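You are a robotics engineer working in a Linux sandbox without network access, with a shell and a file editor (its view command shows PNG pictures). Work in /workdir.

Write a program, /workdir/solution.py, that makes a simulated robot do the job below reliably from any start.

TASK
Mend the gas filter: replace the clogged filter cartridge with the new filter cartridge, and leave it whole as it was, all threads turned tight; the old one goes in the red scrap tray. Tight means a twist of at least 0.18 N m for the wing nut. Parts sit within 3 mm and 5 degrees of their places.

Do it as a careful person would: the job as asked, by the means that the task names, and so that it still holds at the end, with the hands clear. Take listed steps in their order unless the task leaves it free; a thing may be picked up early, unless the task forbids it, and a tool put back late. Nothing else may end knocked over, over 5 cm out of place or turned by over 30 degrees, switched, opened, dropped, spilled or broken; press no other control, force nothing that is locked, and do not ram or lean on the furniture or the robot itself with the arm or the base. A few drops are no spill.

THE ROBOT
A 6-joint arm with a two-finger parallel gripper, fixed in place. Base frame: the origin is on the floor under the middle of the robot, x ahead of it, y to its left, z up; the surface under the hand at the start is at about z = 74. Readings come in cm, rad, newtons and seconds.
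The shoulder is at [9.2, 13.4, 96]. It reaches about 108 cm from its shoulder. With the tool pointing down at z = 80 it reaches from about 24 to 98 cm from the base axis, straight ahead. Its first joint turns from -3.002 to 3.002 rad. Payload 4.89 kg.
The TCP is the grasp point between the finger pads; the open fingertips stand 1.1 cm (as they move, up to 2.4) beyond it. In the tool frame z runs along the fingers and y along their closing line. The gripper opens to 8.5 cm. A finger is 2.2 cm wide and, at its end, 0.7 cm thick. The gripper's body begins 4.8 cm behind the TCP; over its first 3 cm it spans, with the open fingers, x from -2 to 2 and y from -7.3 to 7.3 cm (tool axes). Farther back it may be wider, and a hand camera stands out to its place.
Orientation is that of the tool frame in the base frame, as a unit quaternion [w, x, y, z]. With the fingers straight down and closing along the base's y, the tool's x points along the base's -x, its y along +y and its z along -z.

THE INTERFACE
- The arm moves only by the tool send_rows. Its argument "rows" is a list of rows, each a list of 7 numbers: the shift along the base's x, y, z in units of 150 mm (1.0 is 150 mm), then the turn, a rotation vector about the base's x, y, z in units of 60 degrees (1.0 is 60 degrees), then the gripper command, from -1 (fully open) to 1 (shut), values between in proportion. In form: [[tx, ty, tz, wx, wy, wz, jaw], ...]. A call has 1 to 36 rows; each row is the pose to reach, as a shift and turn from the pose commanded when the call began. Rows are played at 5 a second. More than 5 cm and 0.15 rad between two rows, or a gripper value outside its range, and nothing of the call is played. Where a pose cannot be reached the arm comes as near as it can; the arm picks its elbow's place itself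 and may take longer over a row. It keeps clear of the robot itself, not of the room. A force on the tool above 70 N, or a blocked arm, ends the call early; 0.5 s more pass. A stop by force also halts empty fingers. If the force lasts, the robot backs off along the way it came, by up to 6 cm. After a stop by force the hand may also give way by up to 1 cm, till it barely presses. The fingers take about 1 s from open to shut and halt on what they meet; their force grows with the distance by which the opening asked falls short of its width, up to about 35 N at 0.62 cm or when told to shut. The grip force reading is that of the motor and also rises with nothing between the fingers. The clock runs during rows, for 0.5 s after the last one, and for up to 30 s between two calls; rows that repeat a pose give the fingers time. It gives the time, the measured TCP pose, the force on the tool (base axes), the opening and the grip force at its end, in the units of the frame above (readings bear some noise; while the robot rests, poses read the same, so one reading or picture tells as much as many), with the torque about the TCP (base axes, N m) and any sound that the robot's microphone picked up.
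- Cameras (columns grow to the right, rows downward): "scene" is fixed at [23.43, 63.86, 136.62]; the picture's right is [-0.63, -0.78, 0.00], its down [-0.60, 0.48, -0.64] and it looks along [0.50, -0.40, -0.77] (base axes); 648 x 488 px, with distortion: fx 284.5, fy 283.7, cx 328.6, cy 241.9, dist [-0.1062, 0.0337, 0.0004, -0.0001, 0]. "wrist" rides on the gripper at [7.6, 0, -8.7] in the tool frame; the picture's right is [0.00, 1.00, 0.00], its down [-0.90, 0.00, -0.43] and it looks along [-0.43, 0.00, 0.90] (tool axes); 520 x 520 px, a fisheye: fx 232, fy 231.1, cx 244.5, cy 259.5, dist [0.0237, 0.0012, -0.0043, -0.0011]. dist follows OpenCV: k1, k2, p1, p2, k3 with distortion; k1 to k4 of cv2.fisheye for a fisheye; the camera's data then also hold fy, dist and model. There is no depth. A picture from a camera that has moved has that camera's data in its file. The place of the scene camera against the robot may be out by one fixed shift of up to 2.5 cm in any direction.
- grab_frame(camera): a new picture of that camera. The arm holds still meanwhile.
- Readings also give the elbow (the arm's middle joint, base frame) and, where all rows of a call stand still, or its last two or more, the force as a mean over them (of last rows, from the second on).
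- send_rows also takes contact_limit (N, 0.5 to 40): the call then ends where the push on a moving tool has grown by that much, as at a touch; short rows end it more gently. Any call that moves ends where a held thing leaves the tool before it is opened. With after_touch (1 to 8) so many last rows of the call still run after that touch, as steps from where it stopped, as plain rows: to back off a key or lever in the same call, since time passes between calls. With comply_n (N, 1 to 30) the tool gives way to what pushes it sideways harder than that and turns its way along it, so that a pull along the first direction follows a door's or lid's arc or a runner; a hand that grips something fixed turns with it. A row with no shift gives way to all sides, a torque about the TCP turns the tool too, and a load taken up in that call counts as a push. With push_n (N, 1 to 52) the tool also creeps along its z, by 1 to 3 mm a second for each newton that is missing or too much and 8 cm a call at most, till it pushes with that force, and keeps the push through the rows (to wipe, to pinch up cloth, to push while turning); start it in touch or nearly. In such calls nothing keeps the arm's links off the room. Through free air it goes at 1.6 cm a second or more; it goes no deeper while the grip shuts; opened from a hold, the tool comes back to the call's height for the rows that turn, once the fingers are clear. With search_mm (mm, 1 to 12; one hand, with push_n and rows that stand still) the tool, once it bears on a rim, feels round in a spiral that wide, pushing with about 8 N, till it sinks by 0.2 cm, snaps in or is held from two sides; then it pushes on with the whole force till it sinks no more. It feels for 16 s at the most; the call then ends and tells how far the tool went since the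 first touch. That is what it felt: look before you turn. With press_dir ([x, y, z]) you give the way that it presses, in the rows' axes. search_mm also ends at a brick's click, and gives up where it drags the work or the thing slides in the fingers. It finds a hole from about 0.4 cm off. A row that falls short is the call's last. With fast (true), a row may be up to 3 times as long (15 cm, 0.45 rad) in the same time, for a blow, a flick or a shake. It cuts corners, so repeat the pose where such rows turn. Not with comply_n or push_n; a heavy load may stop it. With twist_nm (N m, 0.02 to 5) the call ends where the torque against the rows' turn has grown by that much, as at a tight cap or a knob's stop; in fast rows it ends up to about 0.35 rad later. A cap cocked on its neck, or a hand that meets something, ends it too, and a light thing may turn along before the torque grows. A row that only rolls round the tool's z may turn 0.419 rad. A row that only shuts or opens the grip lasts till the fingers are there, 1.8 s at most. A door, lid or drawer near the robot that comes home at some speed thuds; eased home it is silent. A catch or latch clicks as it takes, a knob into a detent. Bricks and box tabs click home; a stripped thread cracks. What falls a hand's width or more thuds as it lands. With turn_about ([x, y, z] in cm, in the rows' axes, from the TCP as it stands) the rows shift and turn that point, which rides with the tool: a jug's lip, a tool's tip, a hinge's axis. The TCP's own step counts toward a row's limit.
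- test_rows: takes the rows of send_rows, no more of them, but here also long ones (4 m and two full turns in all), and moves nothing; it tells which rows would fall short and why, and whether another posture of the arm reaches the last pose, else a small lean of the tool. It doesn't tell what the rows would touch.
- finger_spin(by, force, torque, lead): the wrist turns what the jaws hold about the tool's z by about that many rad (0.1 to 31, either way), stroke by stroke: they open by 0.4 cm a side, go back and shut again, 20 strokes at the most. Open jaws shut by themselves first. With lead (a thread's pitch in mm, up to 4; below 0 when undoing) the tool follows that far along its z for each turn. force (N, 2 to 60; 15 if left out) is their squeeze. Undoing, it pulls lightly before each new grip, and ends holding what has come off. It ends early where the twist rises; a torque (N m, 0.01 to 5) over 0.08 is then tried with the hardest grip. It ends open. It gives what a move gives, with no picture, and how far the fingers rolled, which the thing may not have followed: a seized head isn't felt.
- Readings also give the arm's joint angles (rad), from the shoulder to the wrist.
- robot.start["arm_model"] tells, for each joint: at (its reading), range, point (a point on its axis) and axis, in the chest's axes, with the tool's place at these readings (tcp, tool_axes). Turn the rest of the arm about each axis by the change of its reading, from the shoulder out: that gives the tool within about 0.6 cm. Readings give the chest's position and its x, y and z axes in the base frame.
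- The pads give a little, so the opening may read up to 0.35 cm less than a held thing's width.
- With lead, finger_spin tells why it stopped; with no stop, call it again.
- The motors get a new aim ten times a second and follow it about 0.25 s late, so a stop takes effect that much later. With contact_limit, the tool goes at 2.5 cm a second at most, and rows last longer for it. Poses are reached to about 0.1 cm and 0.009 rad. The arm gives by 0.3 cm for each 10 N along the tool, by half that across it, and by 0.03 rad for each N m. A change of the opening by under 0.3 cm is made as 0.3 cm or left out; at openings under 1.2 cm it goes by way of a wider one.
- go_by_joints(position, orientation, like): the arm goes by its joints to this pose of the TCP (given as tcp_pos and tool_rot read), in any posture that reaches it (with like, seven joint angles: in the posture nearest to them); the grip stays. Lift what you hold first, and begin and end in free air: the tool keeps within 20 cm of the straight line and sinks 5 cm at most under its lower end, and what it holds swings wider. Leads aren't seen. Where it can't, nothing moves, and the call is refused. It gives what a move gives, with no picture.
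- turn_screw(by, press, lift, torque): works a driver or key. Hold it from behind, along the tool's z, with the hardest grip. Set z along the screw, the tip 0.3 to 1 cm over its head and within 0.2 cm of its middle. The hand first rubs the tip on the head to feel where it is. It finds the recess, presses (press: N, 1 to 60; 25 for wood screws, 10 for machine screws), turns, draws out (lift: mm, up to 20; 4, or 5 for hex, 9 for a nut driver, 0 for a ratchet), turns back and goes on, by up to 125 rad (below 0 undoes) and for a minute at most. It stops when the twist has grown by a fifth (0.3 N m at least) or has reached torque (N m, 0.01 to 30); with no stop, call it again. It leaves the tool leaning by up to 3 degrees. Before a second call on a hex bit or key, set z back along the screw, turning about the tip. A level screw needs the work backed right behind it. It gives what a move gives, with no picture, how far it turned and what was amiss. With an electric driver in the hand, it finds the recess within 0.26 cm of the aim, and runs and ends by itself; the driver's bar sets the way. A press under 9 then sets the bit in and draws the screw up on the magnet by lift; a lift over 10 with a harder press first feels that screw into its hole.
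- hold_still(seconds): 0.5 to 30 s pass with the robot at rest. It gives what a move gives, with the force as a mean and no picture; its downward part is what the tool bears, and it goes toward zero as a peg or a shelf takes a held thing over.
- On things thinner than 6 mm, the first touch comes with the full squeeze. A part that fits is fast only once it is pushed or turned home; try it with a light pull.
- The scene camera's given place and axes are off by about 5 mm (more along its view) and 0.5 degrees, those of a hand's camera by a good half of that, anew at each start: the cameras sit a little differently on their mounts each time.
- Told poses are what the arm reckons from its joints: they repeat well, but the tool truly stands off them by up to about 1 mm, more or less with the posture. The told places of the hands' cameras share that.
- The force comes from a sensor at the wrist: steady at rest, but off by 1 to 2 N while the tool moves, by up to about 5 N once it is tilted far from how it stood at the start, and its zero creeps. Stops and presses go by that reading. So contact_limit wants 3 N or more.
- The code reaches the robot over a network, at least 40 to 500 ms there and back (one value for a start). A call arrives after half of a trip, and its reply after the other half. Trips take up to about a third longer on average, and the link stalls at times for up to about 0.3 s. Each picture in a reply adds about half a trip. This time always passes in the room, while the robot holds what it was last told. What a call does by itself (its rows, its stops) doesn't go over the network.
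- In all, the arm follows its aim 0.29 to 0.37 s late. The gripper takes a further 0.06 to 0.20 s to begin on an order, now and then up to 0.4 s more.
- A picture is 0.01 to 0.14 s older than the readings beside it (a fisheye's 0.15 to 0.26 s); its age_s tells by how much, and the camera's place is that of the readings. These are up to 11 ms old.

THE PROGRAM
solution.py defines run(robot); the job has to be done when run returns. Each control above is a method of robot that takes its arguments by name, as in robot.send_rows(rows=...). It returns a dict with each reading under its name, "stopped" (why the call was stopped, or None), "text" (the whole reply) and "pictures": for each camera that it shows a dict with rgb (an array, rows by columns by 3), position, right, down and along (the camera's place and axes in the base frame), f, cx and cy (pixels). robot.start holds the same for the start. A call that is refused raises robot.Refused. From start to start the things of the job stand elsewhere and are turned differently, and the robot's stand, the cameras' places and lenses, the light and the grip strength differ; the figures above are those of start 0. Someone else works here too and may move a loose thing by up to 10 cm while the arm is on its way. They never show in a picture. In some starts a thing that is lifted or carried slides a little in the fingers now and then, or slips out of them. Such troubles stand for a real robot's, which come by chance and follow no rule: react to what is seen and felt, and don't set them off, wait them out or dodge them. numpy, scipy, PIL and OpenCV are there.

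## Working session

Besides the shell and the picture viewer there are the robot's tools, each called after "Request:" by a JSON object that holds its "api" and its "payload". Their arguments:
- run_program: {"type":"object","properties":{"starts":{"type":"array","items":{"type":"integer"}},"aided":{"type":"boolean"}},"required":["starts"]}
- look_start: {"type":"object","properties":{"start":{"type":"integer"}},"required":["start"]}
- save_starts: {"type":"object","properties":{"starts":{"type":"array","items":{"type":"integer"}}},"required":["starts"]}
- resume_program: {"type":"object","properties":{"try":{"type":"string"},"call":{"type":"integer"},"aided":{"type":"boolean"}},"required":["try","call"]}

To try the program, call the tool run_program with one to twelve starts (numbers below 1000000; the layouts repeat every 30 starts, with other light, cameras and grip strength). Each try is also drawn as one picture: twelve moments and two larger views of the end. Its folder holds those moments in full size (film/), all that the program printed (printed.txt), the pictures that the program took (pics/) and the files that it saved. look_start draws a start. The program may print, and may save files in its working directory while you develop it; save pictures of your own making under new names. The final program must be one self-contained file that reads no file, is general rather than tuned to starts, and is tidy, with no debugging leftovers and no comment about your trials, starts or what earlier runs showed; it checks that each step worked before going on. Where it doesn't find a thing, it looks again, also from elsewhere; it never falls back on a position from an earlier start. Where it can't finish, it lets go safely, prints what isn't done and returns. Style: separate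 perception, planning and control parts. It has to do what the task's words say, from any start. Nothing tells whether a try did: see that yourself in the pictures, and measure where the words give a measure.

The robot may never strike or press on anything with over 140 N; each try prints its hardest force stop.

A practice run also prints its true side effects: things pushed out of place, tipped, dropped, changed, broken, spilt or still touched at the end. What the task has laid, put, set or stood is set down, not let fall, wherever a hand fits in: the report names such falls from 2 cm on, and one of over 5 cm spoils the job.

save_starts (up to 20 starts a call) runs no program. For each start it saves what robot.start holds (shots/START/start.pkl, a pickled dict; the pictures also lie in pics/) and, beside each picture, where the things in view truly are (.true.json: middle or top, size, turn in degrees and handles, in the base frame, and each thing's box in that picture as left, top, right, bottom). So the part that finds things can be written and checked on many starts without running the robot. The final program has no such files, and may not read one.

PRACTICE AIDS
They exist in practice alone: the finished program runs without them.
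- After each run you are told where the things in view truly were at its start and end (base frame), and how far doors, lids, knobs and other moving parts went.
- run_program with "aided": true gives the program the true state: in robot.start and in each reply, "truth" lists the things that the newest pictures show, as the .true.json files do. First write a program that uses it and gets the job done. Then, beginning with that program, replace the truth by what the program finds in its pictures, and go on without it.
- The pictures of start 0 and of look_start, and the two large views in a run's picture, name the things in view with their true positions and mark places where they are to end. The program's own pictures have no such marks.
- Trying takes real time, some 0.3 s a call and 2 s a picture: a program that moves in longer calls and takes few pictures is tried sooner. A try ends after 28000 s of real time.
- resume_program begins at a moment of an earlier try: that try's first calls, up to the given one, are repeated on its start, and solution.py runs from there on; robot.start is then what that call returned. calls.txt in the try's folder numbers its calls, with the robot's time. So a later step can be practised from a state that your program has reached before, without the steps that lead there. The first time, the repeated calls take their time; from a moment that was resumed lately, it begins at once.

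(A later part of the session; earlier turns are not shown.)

View /tmp/s_1073.png

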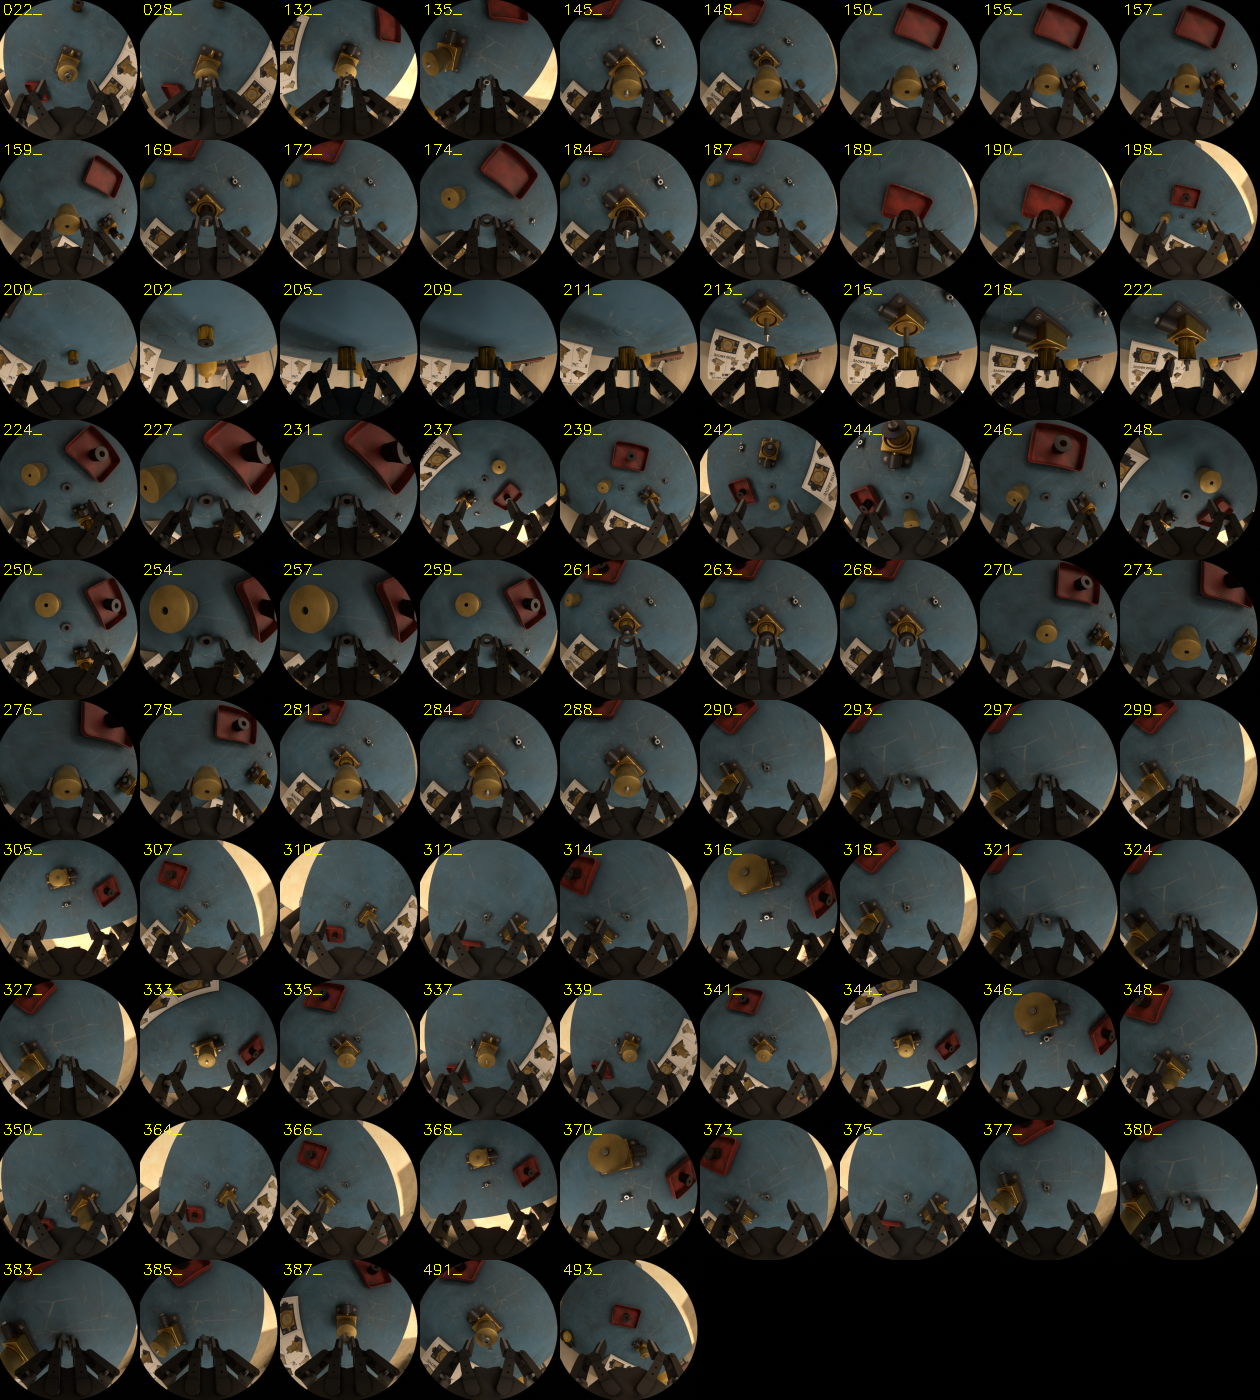

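View /tmp/s_1066.png

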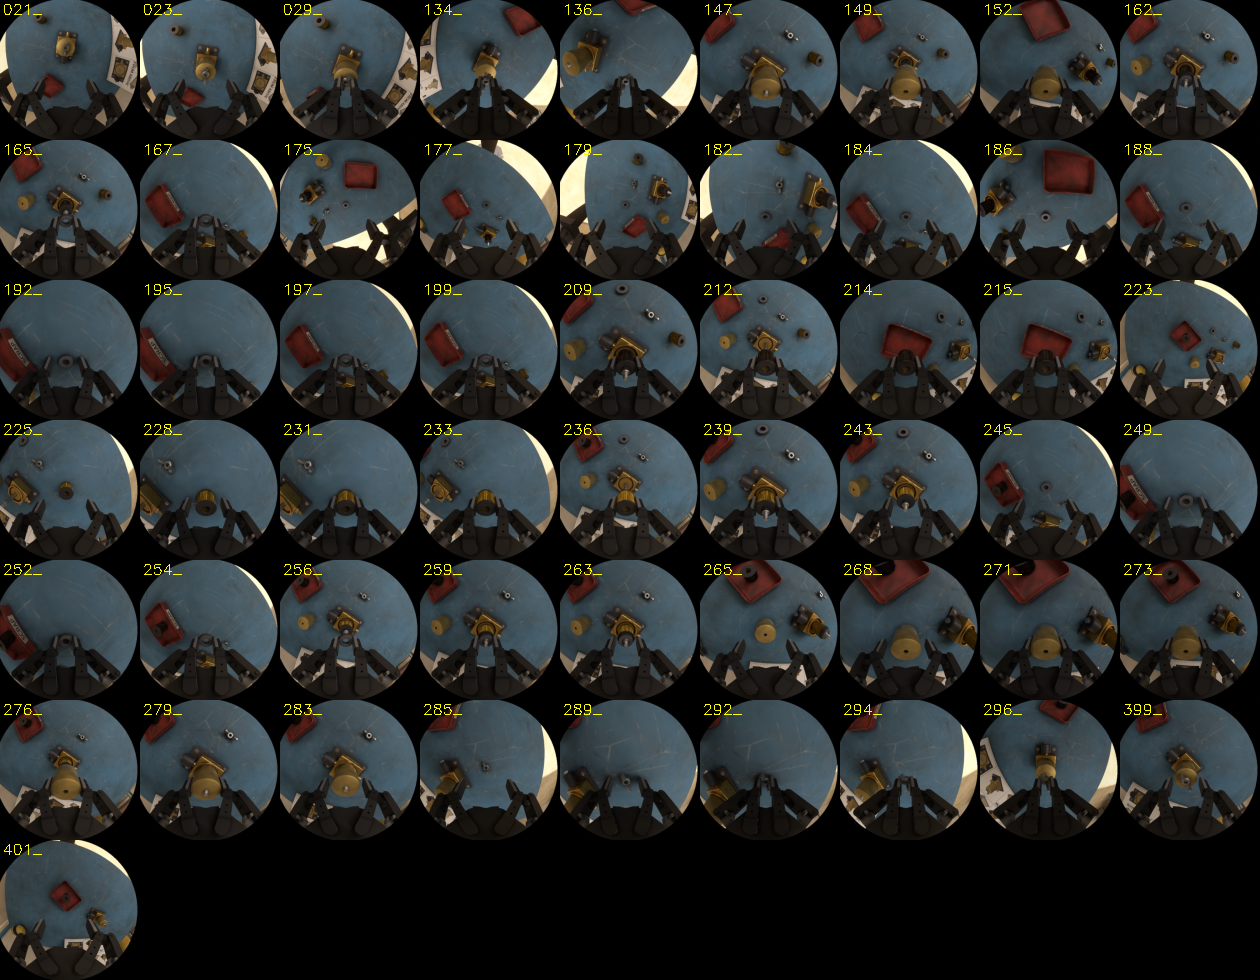

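View /tmp/s_1045.png

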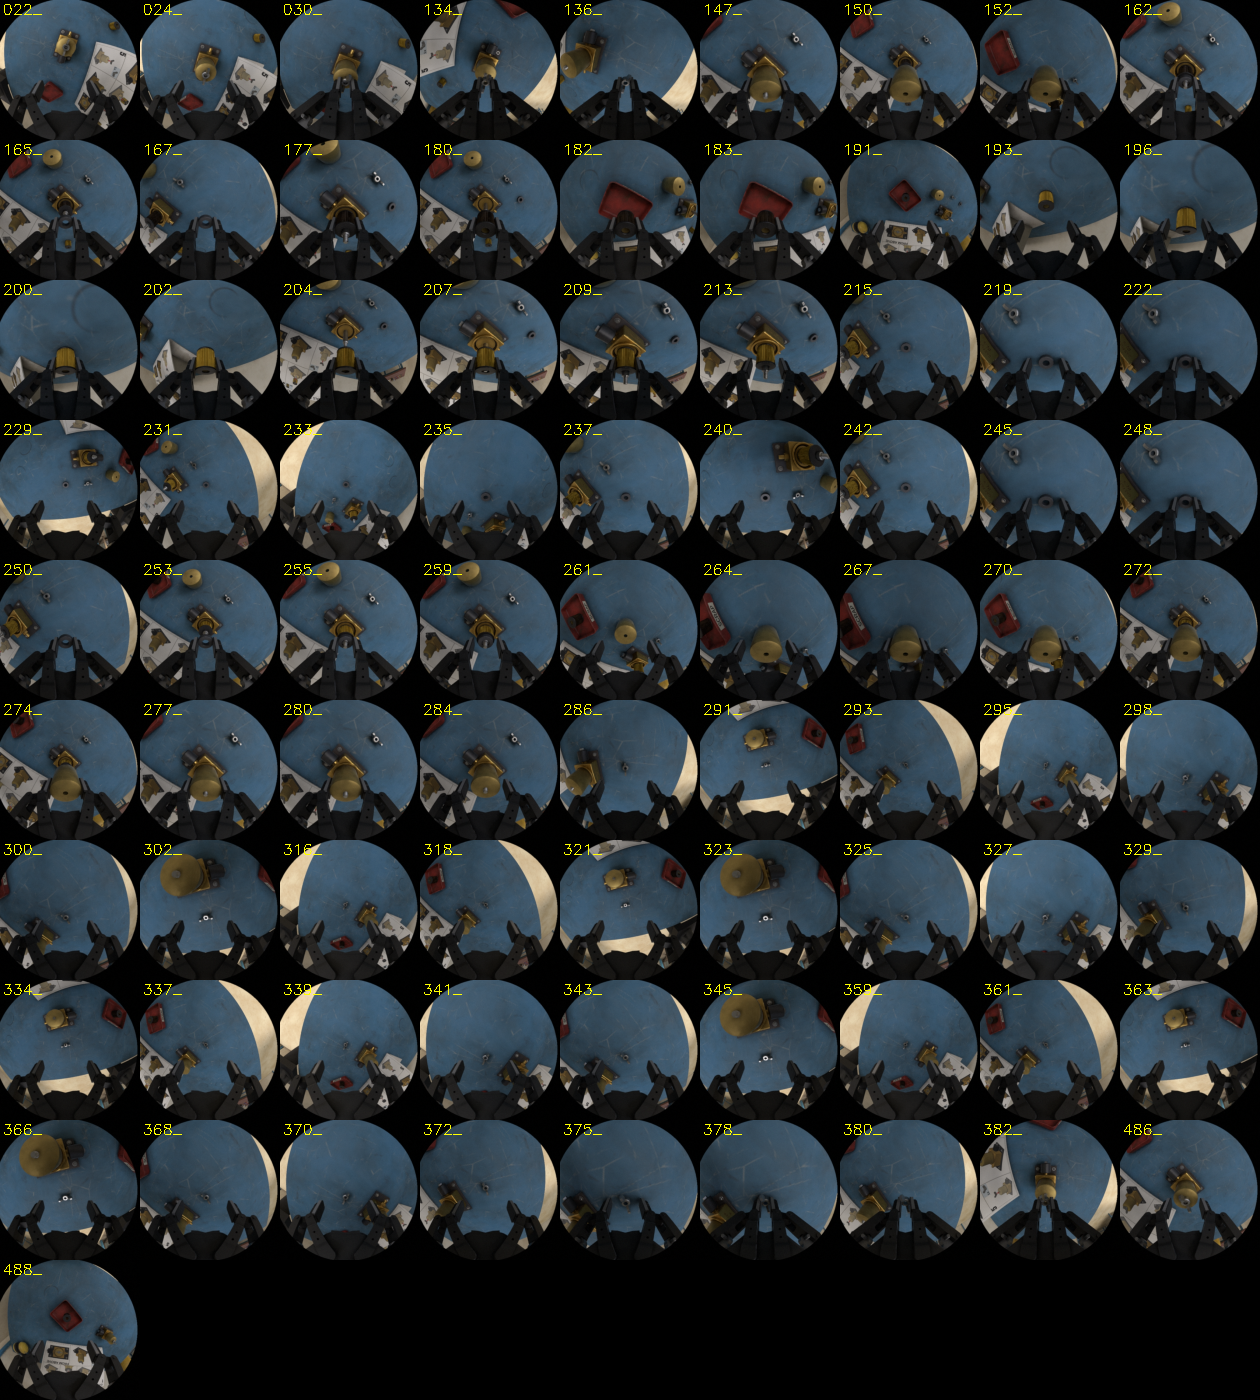

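View /tmp/s_1044.png

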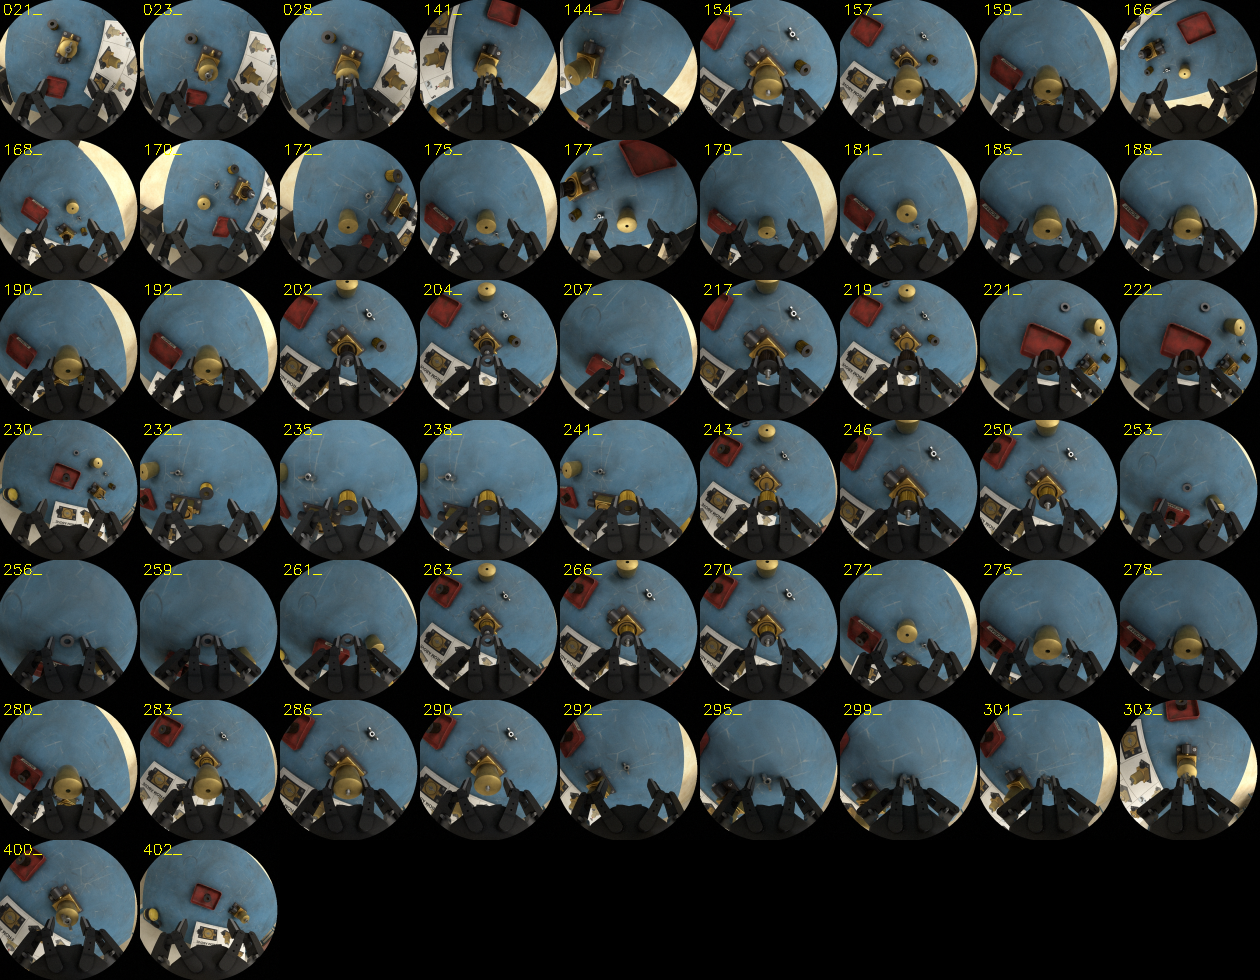

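View /tmp/s_1049.png

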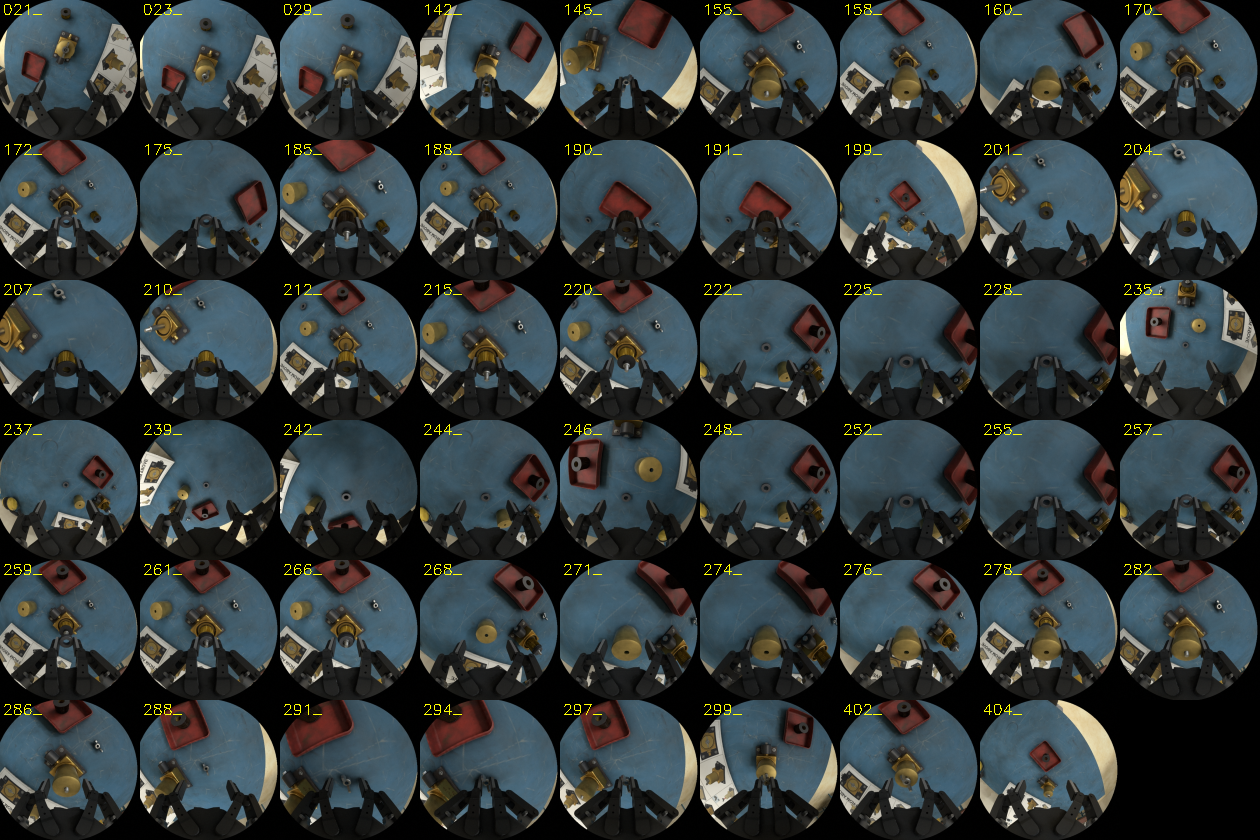

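View /tmp/s_1055.png

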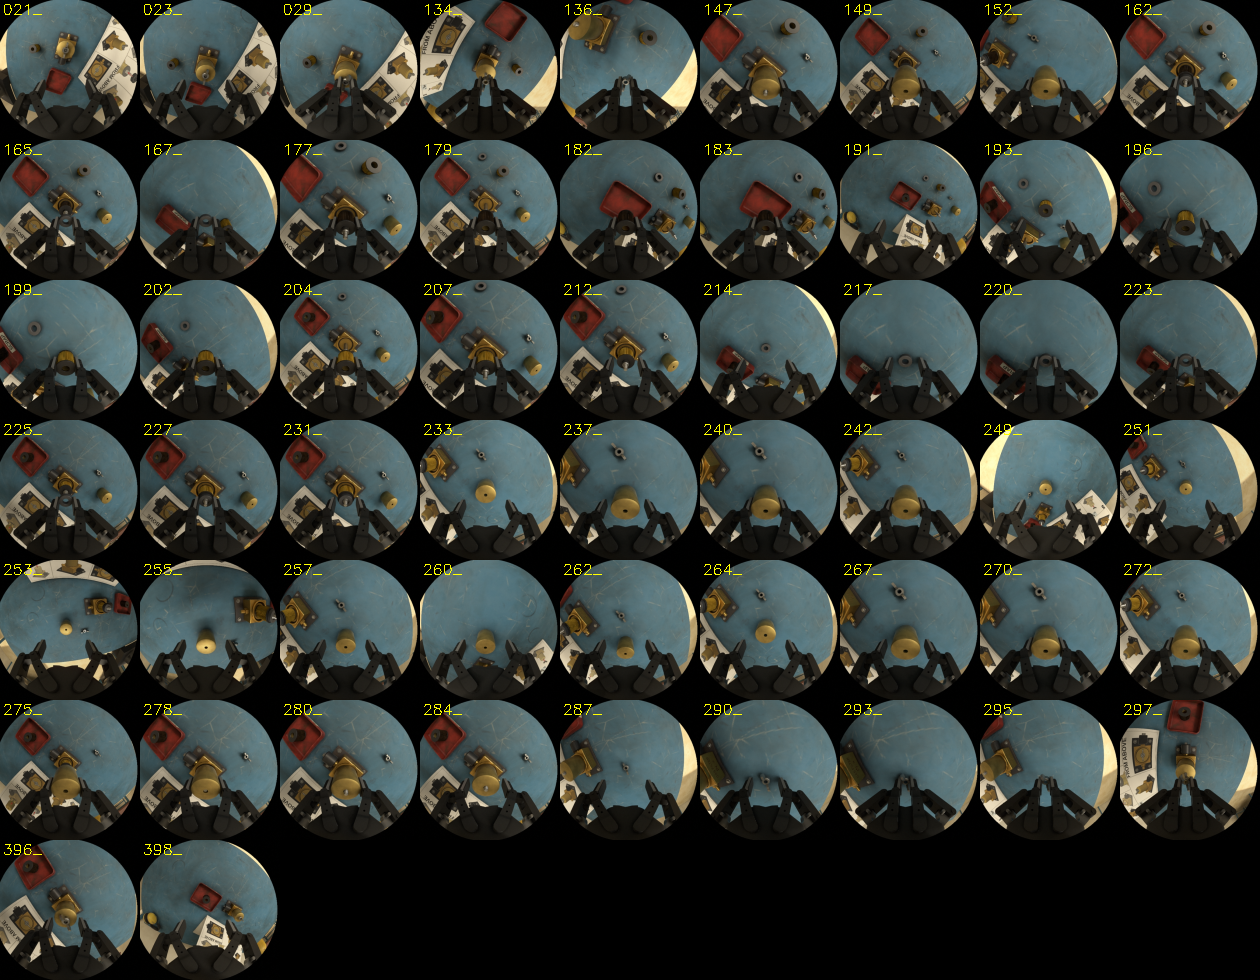

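View /tmp/s_1056.png

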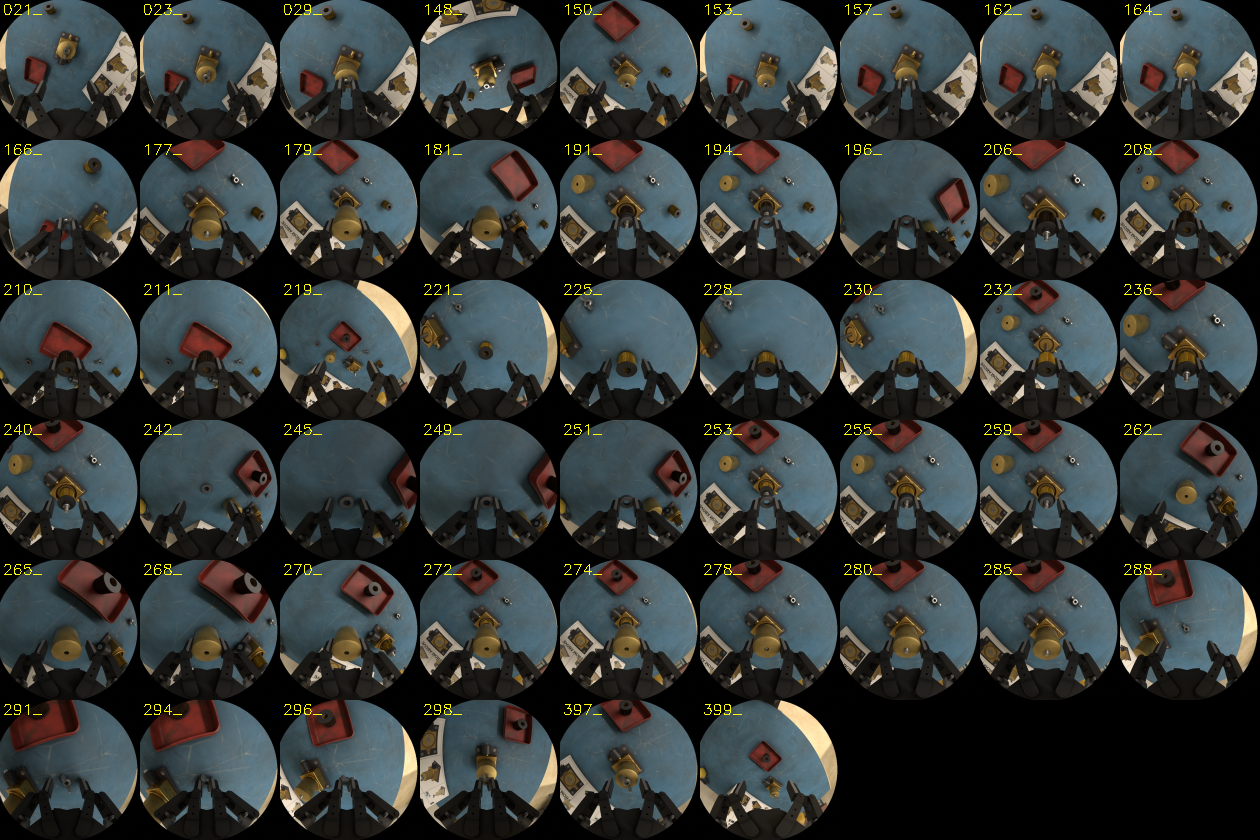

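View /tmp/s_1062.png

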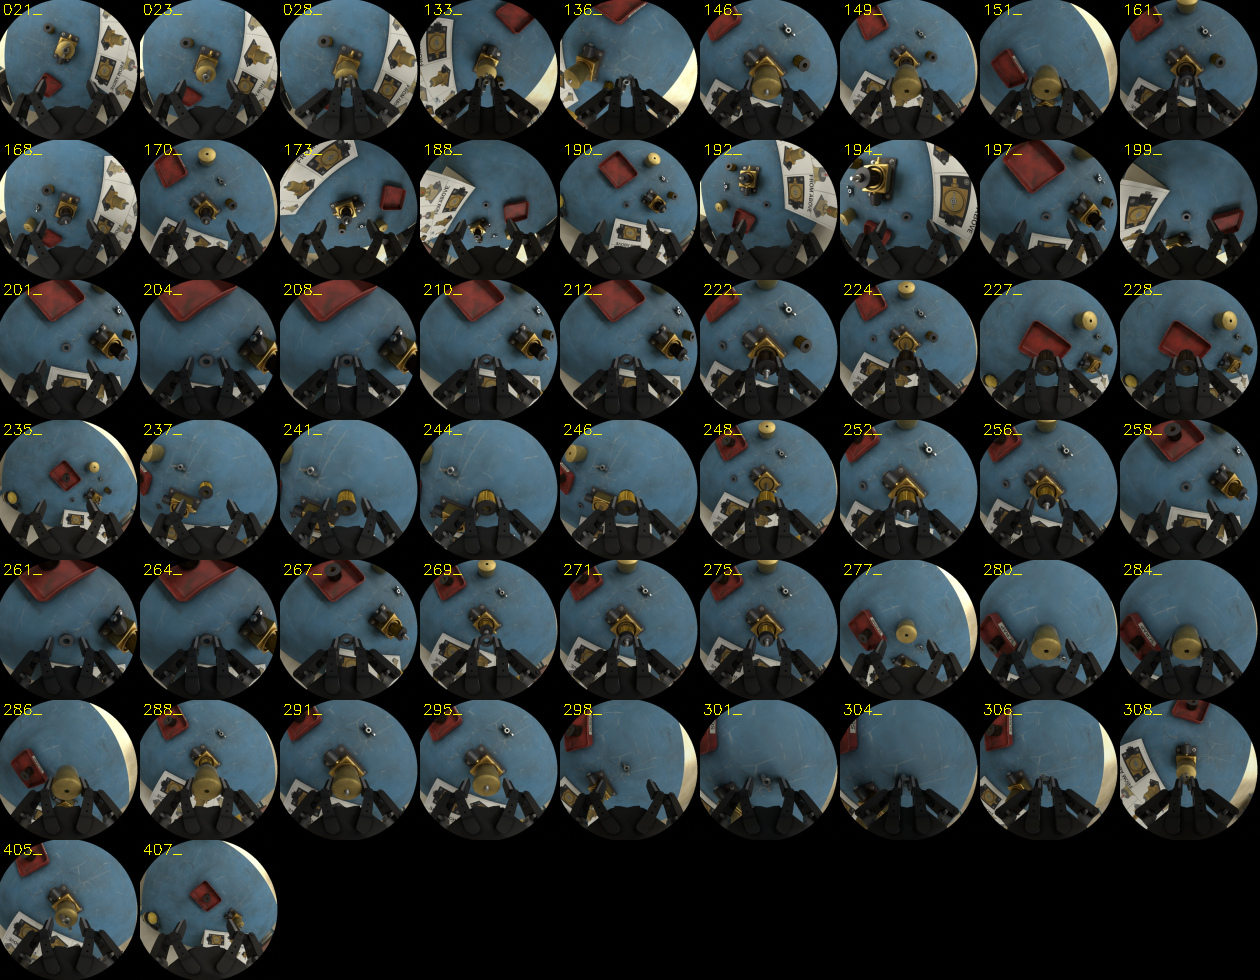

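```bash
cd /workdir && wc -l src/* solution.py && cat build.sh && grep -n "^def \|^class \|    def " solution.py
```

```text
   260 src/p0_head.py
   594 src/p1_perc.py
   439 src/p2_plan.py
   135 src/p3_ctrl.py
   683 src/p4_job.py
  2117 solution.py
  4228 total
#!/bin/bash
# build.sh [dev]: assemble solution.py
cd /workdir; python - "$@" <<'P'
import glob,sys
t='\n\n\n'.join(open(f).read().strip('\n') for f in sorted(glob.glob('src/p*.py')))+'\n'
for a in sys.argv[1:]: t+=open('dev/'+a+'.py').read()
open('solution.py','w').write(t); compile(t,'s','exec'); print(len(t.split('\n')),'lines')
P
43:class Part:
58:    def pieces(self):
69:    def corners(self):
73:    def middle(self):
77:    def extent(self):
96:class Placement:
102:    def upright(cls, foot, wings=0.0):
106:    def axis(self):
110:    def wings(self):
114:    def tilt(self):
117:    def carry(self, points):
121:    def shifted(self, shift):
124:    def turned(self, angle, pivot):
128:    def end_for_end(self, part):
132:    def underside(self, part):
138:class Pose:
145:    def axes(self):
149:    def at_height(self, z):
152:    def shifted(self, shift):
155:    def towards(self, other, share):
160:    def steps_to(self, other, step, turn_step):
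168:class Hold:
175:    def between(cls, part, place, pose):
179:    def placement(self, pose):
183:    def stands(self):
187:    def underside(self, pose):
190:    def pose_for(self, foot, yaw):
195:    def sunk(self, distance):
200:class JobError(Exception):
204:class NoWay(JobError):
208:class PartLost(Exception):
212:def point(xy, z):
216:def heading(angle):
221:def direction(vector):
225:def unit(vectors):
229:def level_distance(a, b):
233:def wrap(angle, period=2 * np.pi):
237:def even_shares(steps):
243:def cylinder(foot, radius, height):
248:def block(foot, turn, middle, length, width, height):
254:def valve_pieces(foot, turn):
258:def fingertip_reach(opening):
267:def step_up(x, width):
271:def sample(image, pixels):
280:def classify_colours(rgb):
297:class View:
300:    def __init__(self, picture, tool=None, opening=None):
310:    def correct(self, mount_error):
314:    def project(self, points):
331:    def sees(self, points):
348:    def colours_at(self, points):
355:def grid_round(middle, reach, step):
362:def agreement(views, pattern, classes, places=1):
374:def facing(feet, axis, eye):
382:def rim_pattern(feet, axis, rims, outside=None):
391:    def pattern(view):
409:def wing_pattern(feet, angles):
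417:def top_score(views, part, feet, axis=UP):
423:def standing_score(views, part, feet, ground=BENCH):
438:def filter_score(views, feet):
449:def best_place(views, score, middle, reach, step, probe, allowed=None):
463:def colour_map(views, middle, reach, step):
469:def match_shape(grid, layers, angles):
487:def find_tray(view, middle, reach, step):
491:    def beyond(along, across):
502:def shows_tray_floor(view, middle):
508:def find_leaflet(views, middle):
523:class BenchMap:
528:    def __init__(self, middle, views, step=0.5):
535:    def add(self, views):
545:    def edges(self):
551:    def inland(self, points):
555:    def is_bare_round(self, place):
558:    def within_walls(self, points, base):
563:    def surroundings(self):
569:def wing_angle(views, foot, ground):
579:def brass_share(views, part, place):
585:def hole_contrast(view, place):
596:def outline(part, place, eye):
610:def edge_normals(view, points, tangents):
616:def edge_strength(view, pixels, normals):
625:def edge_score(view, part, place, shifts):
634:def nearest_edges(view, part, place, reach):
647:def fit_edges(view, part, place_of, spreads):
656:        def misses(trial):
659:        def residuals(trial):
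668:def refine_standing(view, part, foot, reach, depth=0.0):
682:def fit_height(view, part, foot, lowest, highest):
689:def fit_on_post(views, part, seat):
707:def calibrate(views, foot):
720:        def misses(values):
735:class TopView:
741:    def __init__(self, view, middle, reach, step, known=(), brass_top=None):
753:    def silhouette(self, pieces):
762:    def disc(self, radius):
766:    def grown(self, mask, margin):
769:    def gain(self, pieces):
773:    def within(self, radius):
780:def find_valve_turn(views, foot):
787:def likely_spots(views, part, middle, reach, known, brass_top=None, count=3):
802:def climb(score, values, steps, halvings):
816:def fit_silhouette(views, part, spot, known, brass_top=None):
821:    def placement(start, values):
826:    def fit(start, values, steps, halvings):
827:        def score(values):
834:    def match(place):
874:class ArmShape:
877:    def __init__(self, start):
882:        def gap(joint, other):
891:    def bearing(self, place):
894:    def posture(self, pose):
907:    def reaches(self, pose):
912:    def off_body(self, pose):
917:    def room_to_turn(self, pose, way):
921:    def hull(self, pose, opening):
932:def outside(*gaps):
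938:def approach_opening(part):
942:def pad_pose(target, depth, yaw, lean, width):
950:def grip_pose(part, foot, yaw, lean=0.0):
956:def pinch(part, place, yaw):
964:def righted(hold):
966:    def tilt(lean):
975:def grips_along(part, place, yaw, skew):
993:class Scene:
996:    def __init__(self, shape):
1007:    def seat(self, part):
1010:    def assume_closed(self, foot, wings=0.0):
1015:    def beyond_tray(self, points):
1021:    def pieces(self):
1039:    def distance(self, points, ignore=()):
1067:    def clearance(self, poses, opening, hold=None, ignore=()):
1087:    def ways(self, start, goal):
1089:        def drawn_in(pose, z, distance):
1103:    def route(self, start, goal, opening, hold=None):
1118:    def headroom(self, pose, opening, hold=None):
1124:    def overlook(self, place, side=0.0, turn=0.0):
1132:    def filter_viewpoints(self, twist):
1140:    def viewpoints(self, place, height):
1149:    def next_lookout(self, near, visited):
1157:    def note_strange_things(self):
1161:    def is_familiar(self, place):
1166:    def supports(self, part, place):
1172:    def neighbour(self, part, place):
1178:    def viewpoint_of_top(self, part, place):
1192:    def approach_cost(self, part, pose, opening):
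1198:    def cheapest(self, part, options):
1210:    def choose_grip(self, part, place):
1226:    def righting_grip(self, part, place, tried=()):
1245:    def carrying_yaw(self, hold, foot, height, near):
1252:        def cost(yaw):
1257:        def cost_of_righting(yaw):
1271:    def nut_grip(self, foot, wings, way):
1276:    def parking_spot(self, part, elbow_room, avoid=()):
1308:class Arm:
1311:    def __init__(self, robot):
1320:    def tool_axes(self):
1324:    def measured(self):
1331:    def upward_force(self):
1335:    def pressed(self):
1340:    def twist(self):
1345:    def width(self):
1349:    def gripping(self):
1352:    def resync(self):
1357:    def send(self, shifts, turns, **options):
1364:    def straighten(self):
1372:    def play(self, poses, **options):
1387:    def move(self, *corners, step=3.0, rest=0, **options):
1394:    def trim(self):
1402:    def roll(self, angle, rise=0.0, step=0.4, **options):
1413:    def rest(self, rows=3):
1417:    def set_opening(self, opening, rows=1):
1421:    def close_on(self, part):
1426:    def feel_for_hole(self, push):
1431:    def picture(self, camera):
1445:class Job:
1446:    def __init__(self, robot):
1462:    def look(self):
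1467:    def travel(self, goal, tries=3):
1480:    def look_from(self, pose):
1484:    def try_view(self, pose):
1492:    def look_round(self, place, height):
1500:    def rise(self):
1506:    def spot_tray(self):
1508:        def views():
1521:    def survey(self):
1547:    def measure_filter(self):
1563:    def locate(self, part, views, middle, reach):
1567:        def free(feet):
1576:    def confirm(self, part, view, foot):
1582:    def find_on_filter(self, part):
1597:    def examine(self, part, spot, views):
1616:    def search(self, part, near):
1643:    def right_way_round(self, place):
1652:    def find(self, part, near):
1666:    def check_grip(self):
1670:    def take_hold(self, part, place):
1683:    def watch_hold(self):
1692:    def lift(self, height):
1706:    def release(self):
1715:    def let_go(self):
1722:    def pick_from_bench(self, part):
1744:    def descend_round(self, part, place):
1763:    def pick_from_post(self, part):
1781:    def carry_over(self, foot, height, yaw=None):
1787:    def lower_onto(self, foot, creep=99.0):
1799:    def stand_on(self, foot, allowance=1.2):
1810:    def park(self, roomy=False):
1821:    def put_in_tray(self):
1832:    def scrap_is_in_tray(self):
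1843:    def align_over_post(self, yaw):
1852:    def put_on_post(self):
1870:    def check_seated(self, part):
1884:    def regrip_nut(self, way):
1902:    def nut_is_threaded(self, unloaded):
1915:    def turn_nut(self, way, **options):
1922:    def unscrew_nut(self, unloaded):
1933:    def start_nut(self):
1953:    def run_nut_down(self):
1966:    def tighten_nut(self):
1979:    def fit_nut(self):
1994:    def recover(self, part):
2010:    def clear_neighbour(self, part, place):
2023:    def fetch(self, part, place):
2054:    def transfer(self, part, deliver):
2074:    def finish(self):
2079:    def steps(self):
2081:        def move(part, deliver):
2096:    def give_up(self):
2107:def run(robot):
```

```bash
cd /workdir && sed -n 1555,1830p solution.py
```

```text
                self.mount_error, self.wings = mount_error, wings
                scene.assume_closed(point(foot, BENCH_Z), wings)
                scene.valve_turn = find_valve_turn(views, scene.filter)
                return
        raise JobError("the filter could not be measured")

    # ---- Finding parts ---------------------------------------------------------------

    def locate(self, part, views, middle, reach):
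        """Roughly where the views show the part standing on the bench near middle, or None."""
        others = [place.foot for other, place in self.scene.loose.items() if other is not part]

        def free(feet):
            gaps = [level_distance(feet, foot) for foot in others]
            return np.min(gaps + [level_distance(feet, self.scene.filter) - 2.0], 0) > 2.5

        foot, score = best_place(views, lambda views, feet: standing_score(views, part, feet),
                                 point(middle, BENCH_Z), reach, min(0.4, part.radius / 5),
                                 np.array([(part.radius + part.bore) / 2, 0.0, part.height]), free)
        return Placement.upright(foot) if score > 0.35 else None

    def confirm(self, part, view, foot):
        """The placement of the part if the view shows it standing close to foot, or None."""
        foot, quality = refine_standing(view, part, foot, 0.8)
        wings, contrast = wing_angle([view], foot, BENCH) if part is NUT else (0.0, 1.0)
        return Placement.upright(foot, wings) if quality > 0.6 and contrast > 0.45 else None

    def find_on_filter(self, part):
        """Where the part is on the post, or the nut on the bowl's top; None if it is not there."""
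        seat = self.scene.seat(part)
        views = self.look_round(self.scene.filter + STUD_TOP * UP, 5.0)
        place, quality = fit_on_post(views, part, seat)
        if quality > 0.65 and place.tilt < 0.1 and level_distance(place.foot, seat) < 0.25:
            foot = point(seat, place.foot[2]) if place.foot[2] > seat[2] + SEAT_TOLERANCE else seat
            return Placement.upright(foot, wing_angle(views, foot, BRASS)[0] if part is NUT else 0.0)
        if part is NUT:
            known, top = self.scene.pieces(), cylinder(seat, BOWL.radius, 0.0)
            for spot in likely_spots(views, part, seat, 6.0, known, top, count=1):
                place, match = fit_silhouette(views, part, spot, known, top)
                return place if match > 0.55 else None
        return place if quality > 0.6 and part is not NUT else None

    def examine(self, part, spot, views):
        """The placement of the part that best explains what shows at spot, and how sure that is; 1 is enough."""
        scene = self.scene
        if not scene.is_familiar(spot):
            place, match = fit_silhouette(views, part, spot, scene.pieces())
            if match < 0.6 or not scene.supports(part, place):
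                return None, 0.0
        views = self.look_round(spot, 9.0) or views
        for other, there in scene.loose.items():
            if level_distance(there.foot, spot) < 12.0:
                found = (self.confirm(other, view, there.foot) for view in views)
                scene.loose[other] = next(filter(None, found), there)
        place, match = fit_silhouette(views, part, spot, scene.pieces())
        if not scene.supports(part, place) or (part is BOWL and brass_share(views, part, place) < 0.5):
            return None, 0.0
        if scene.is_familiar(place.underside(part)):
            return place, match / 0.55
        return place, float(match > 0.75 and scene.bench.is_bare_round(place.underside(part)))

    def search(self, part, near):
        """Search the bench outwards from near for a part in any attitude; gives its placement, or None.

        Where nothing shows plainly, the best half-hidden sighting is given; but no place more than twice.
        """
        scene, visited, examined, sightings = self.scene, [], [], []
        for count in range(16):
            middle = scene.next_lookout(near, visited if count > 1 else [])
            if middle is None:
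                break
            visited.append(middle)
            views = self.look_round(middle, 20.0)
            scene.bench.add(views)
            for spot in likely_spots(views, part, middle, 22.0, scene.pieces()) if views else ():
                if all(level_distance(spot, other) > 2.0 for other in examined):
                    examined.append(spot)
                    place, sureness = self.examine(part, spot, views)
                    if sureness >= 1.0:
                        return place
                    if sureness > 0.45 and sum(level_distance(place.foot, old) < 3.0 for old in self.guesses) < 2:
                        sightings.append((sureness - 0.2 * (scene.beyond_tray(place.foot) < 0), place))
        if not sightings or len(self.guesses) > ATTEMPTS:
            return None
        place = max(sightings, key=lambda sighting: sighting[0])[1]
        self.guesses.append(place.foot)
        return place

    def right_way_round(self, place):
        """The placement of a fallen bowl, turned end for end if its closed end is the other one."""
        for end in (place, place.end_for_end(BOWL)):
            pose = self.scene.viewpoint_of_top(BOWL, end)
            view = pose and self.try_view(pose)
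            if view:
                return end if hole_contrast(view, end) > 0.25 else end.end_for_end(BOWL)
        return place

    def find(self, part, near):
        """Find a part wherever it has got to from near."""
        for _ in range(2):
            place = self.find_on_filter(part) if level_distance(near, self.scene.filter) < 10.0 else None
            if place:
                return place
            place = self.search(part, near)
            if place:
                return self.right_way_round(place) if part is BOWL else place
            near = self.scene.filter
        raise JobError(f"the {part.name} was not found")

    # ---- Gripping --------------------------------------------------------------------

    def check_grip(self):
        if self.hold and not self.arm.gripping:
            raise PartLost

    def take_hold(self, part, place):
        """Close on the part that stands at place and note how it sits."""
        arm, foot = self.arm, place.foot
        if not arm.close_on(part):
            raise PartLost
        view, wings = self.look(), place.wings
        if part in self.scene.loose:
            foot, _ = refine_standing(view, part, foot, 0.3)
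        if part is NUT:
            wings = wing_angle([view], foot, BENCH if part in self.scene.loose else BRASS)[0]
        self.hold = Hold.between(part, Placement.upright(foot, wings), arm.measured)
        self.sight_error = fit_height(view, part, foot, -0.24, 0.24)[0][2] - foot[2]

    def watch_hold(self):
        """Look whether the carried part has slid down in the fingers."""
        self.check_grip()
        if self.sight_error is not None:
            part, expected = self.hold.part, self.hold.placement(self.arm.measured).foot + self.sight_error * UP
            foot, score = fit_height(self.look(), part, expected, -3.2 if part.tips > 1 else -1.6, 0.8)
            if score > 0.4 and abs(expected[2] - foot[2]) > 0.13:
                self.hold = self.hold.sunk(expected[2] - foot[2])

    def lift(self, height):
        """Raise the held part until its underside is this far above the bench."""
        self.scene.loose.pop(self.hold.part, None)
        self.scene.stack.pop(self.hold.part, None)
        for _ in range(3):
            missing = BENCH_Z + height - self.hold.underside(self.arm.pose)[2]
            if missing < 0.3:
                return
            stopped = self.arm.move(self.arm.pose.shifted(missing * UP), step=0.6, rest=2, contact_limit=15)
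            self.check_grip()
            if stopped:
                raise PartLost
            self.watch_hold()

    def release(self):
        """Open the fingers gently and draw them away upwards."""
        arm, width = self.arm, self.arm.width
        opening = min(FULL_OPENING, max(width + 1.6, WING_SPAN + 1.2 if self.hold and self.hold.part is NUT else 0))
        self.hold = None
        arm.set_opening(min(opening, width + 0.6))
        arm.set_opening(opening)
        self.rise()

    def let_go(self):
        """Free the hand wherever it is; what it still holds is first lowered until it touches."""
        arm = self.arm
        if arm.gripping:
            arm.move(arm.pose.at_height(BENCH_Z + 1.5), step=0.4, contact_limit=TOUCH)
        self.release()

    def pick_from_bench(self, part):
        arm, scene = self.arm, self.scene
        for _ in range(ATTEMPTS):
            expected = scene.loose[part]
            pose = scene.choose_grip(part, expected)
            if pose is None:
                break
            arm.opening = FULL_OPENING
            view = self.look_from(scene.headroom(pose.shifted((HOVER_HEIGHT - part.tips) * UP), FULL_OPENING))
            place = self.confirm(part, view, (self.locate(part, [view], expected.foot, 13) or expected).foot)
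            if place is None:
                break
            scene.loose[part] = place
            if level_distance(place.foot, expected.foot) < 1.5:
                if self.descend_round(part, place):
                    self.take_hold(part, scene.loose[part])
                    self.lift(HOVER_HEIGHT)
                    return
                self.rise()
        self.failed_pick = scene.loose[part].foot
        raise PartLost

    def descend_round(self, part, place):
        """Bring the open fingers down round a part; whether it then stands between them."""
        arm = self.arm
        pose = self.scene.choose_grip(part, place)
        if pose is None:
            raise PartLost
        arm.opening = approach_opening(part)
        self.travel(self.scene.headroom(pose.shifted((HOVER_HEIGHT - part.tips) * UP), arm.opening))
        if arm.move(pose, step=0.5, rest=2, contact_limit=TOUCH + 1):
            return False
        seen = self.confirm(part, self.look(), place.foot)
        if seen is None:
            return False
        self.scene.loose[part] = seen
        if part is NUT and abs(wrap(seen.wings - place.wings, np.pi)) > 0.3:
            return False
        arm.move(pose.shifted(seen.foot - place.foot), step=0.3)
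        return True

    def pick_from_post(self, part):
        arm, scene, place = self.arm, self.scene, self.scene.stack[part]
        if part is NUT:
            pose = scene.nut_grip(place.foot, place.wings, 1)
        else:
            pose = grip_pose(part, place.foot, scene.shape.bearing(scene.filter))
        arm.opening = approach_opening(part)
        self.travel(pose.at_height(max(pose.pos[2], BENCH_Z + STUD_TOP) + 3.5))
        if arm.move(pose, step=0.4, rest=3, contact_limit=TOUCH + 1):
            raise PartLost
        unloaded = arm.upward_force
        self.take_hold(part, place)
        if part is NUT:
            self.unscrew_nut(unloaded)
        self.lift(STUD_TOP + POST_MARGIN)

    # ---- Putting down; each tells whether the part is then where it was meant to go ----

    def carry_over(self, foot, height, yaw=None):
        """Carry the part until it hangs above foot, this far above the bench."""
        if yaw is None:
            yaw = self.scene.carrying_yaw(self.hold, foot, height, self.arm.pose.yaw)
        self.travel(self.hold.pose_for(point(foot, BENCH_Z + height), yaw))

    def lower_onto(self, foot, creep=99.0):
        """Lower the part onto foot, the last creep cm slowly; how far above foot it touches."""
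        arm = self.arm
        pose = self.hold.pose_for(foot, arm.pose.yaw)
        stopped = None
        if arm.pose.pos[2] > pose.pos[2] + creep:
            stopped = arm.move(pose.shifted(creep * UP), step=0.5, contact_limit=TOUCH)
        if not stopped:
            arm.move(pose.shifted(-0.8 * UP), step=0.2, contact_limit=TOUCH)
        self.check_grip()
        return self.hold.underside(arm.measured)[2] - foot[2]

    def stand_on(self, foot, allowance=1.2):
        """Set the part that hangs above foot down there, unless it touches more than allowance too early."""
        part = self.hold.part
        self.watch_hold()
        if self.lower_onto(foot, 1.5) > allowance:
            self.lift(HOVER_HEIGHT)
            return False
        self.scene.loose[part] = Placement.upright(foot, self.hold.placement(self.arm.pose).wings)
        self.release()
        return True

    def park(self, roomy=False):
        """Stand the carried part on a free place of the bench."""
        taken = []
        for _ in range(ATTEMPTS):
            spot = self.scene.parking_spot(self.hold.part, 13.0 if roomy or not self.hold.stands else 7.0, taken)
            self.carry_over(spot, HOVER_HEIGHT)
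            if self.stand_on(spot, 1.2 + 2.0 * len(taken)):
                return True
            taken.append(spot)
        raise JobError(f"the {self.hold.part.name} could not be set down")

    def put_in_tray(self):
        scene = self.scene
        for _ in range(ATTEMPTS):
            floor = scene.tray[0] + TRAY_FLOOR * UP
            self.carry_over(floor, HOVER_HEIGHT)
            if shows_tray_floor(self.look(), floor) and self.stand_on(floor):
                return self.scrap_is_in_tray()
            self.carry_over(floor, 2.5 * HOVER_HEIGHT, self.arm.pose.yaw)
            scene.tray = find_tray(self.look(), scene.tray[0], 24, 0.5) or scene.tray
        raise JobError("the clogged cartridge could not be set in the tray")
```

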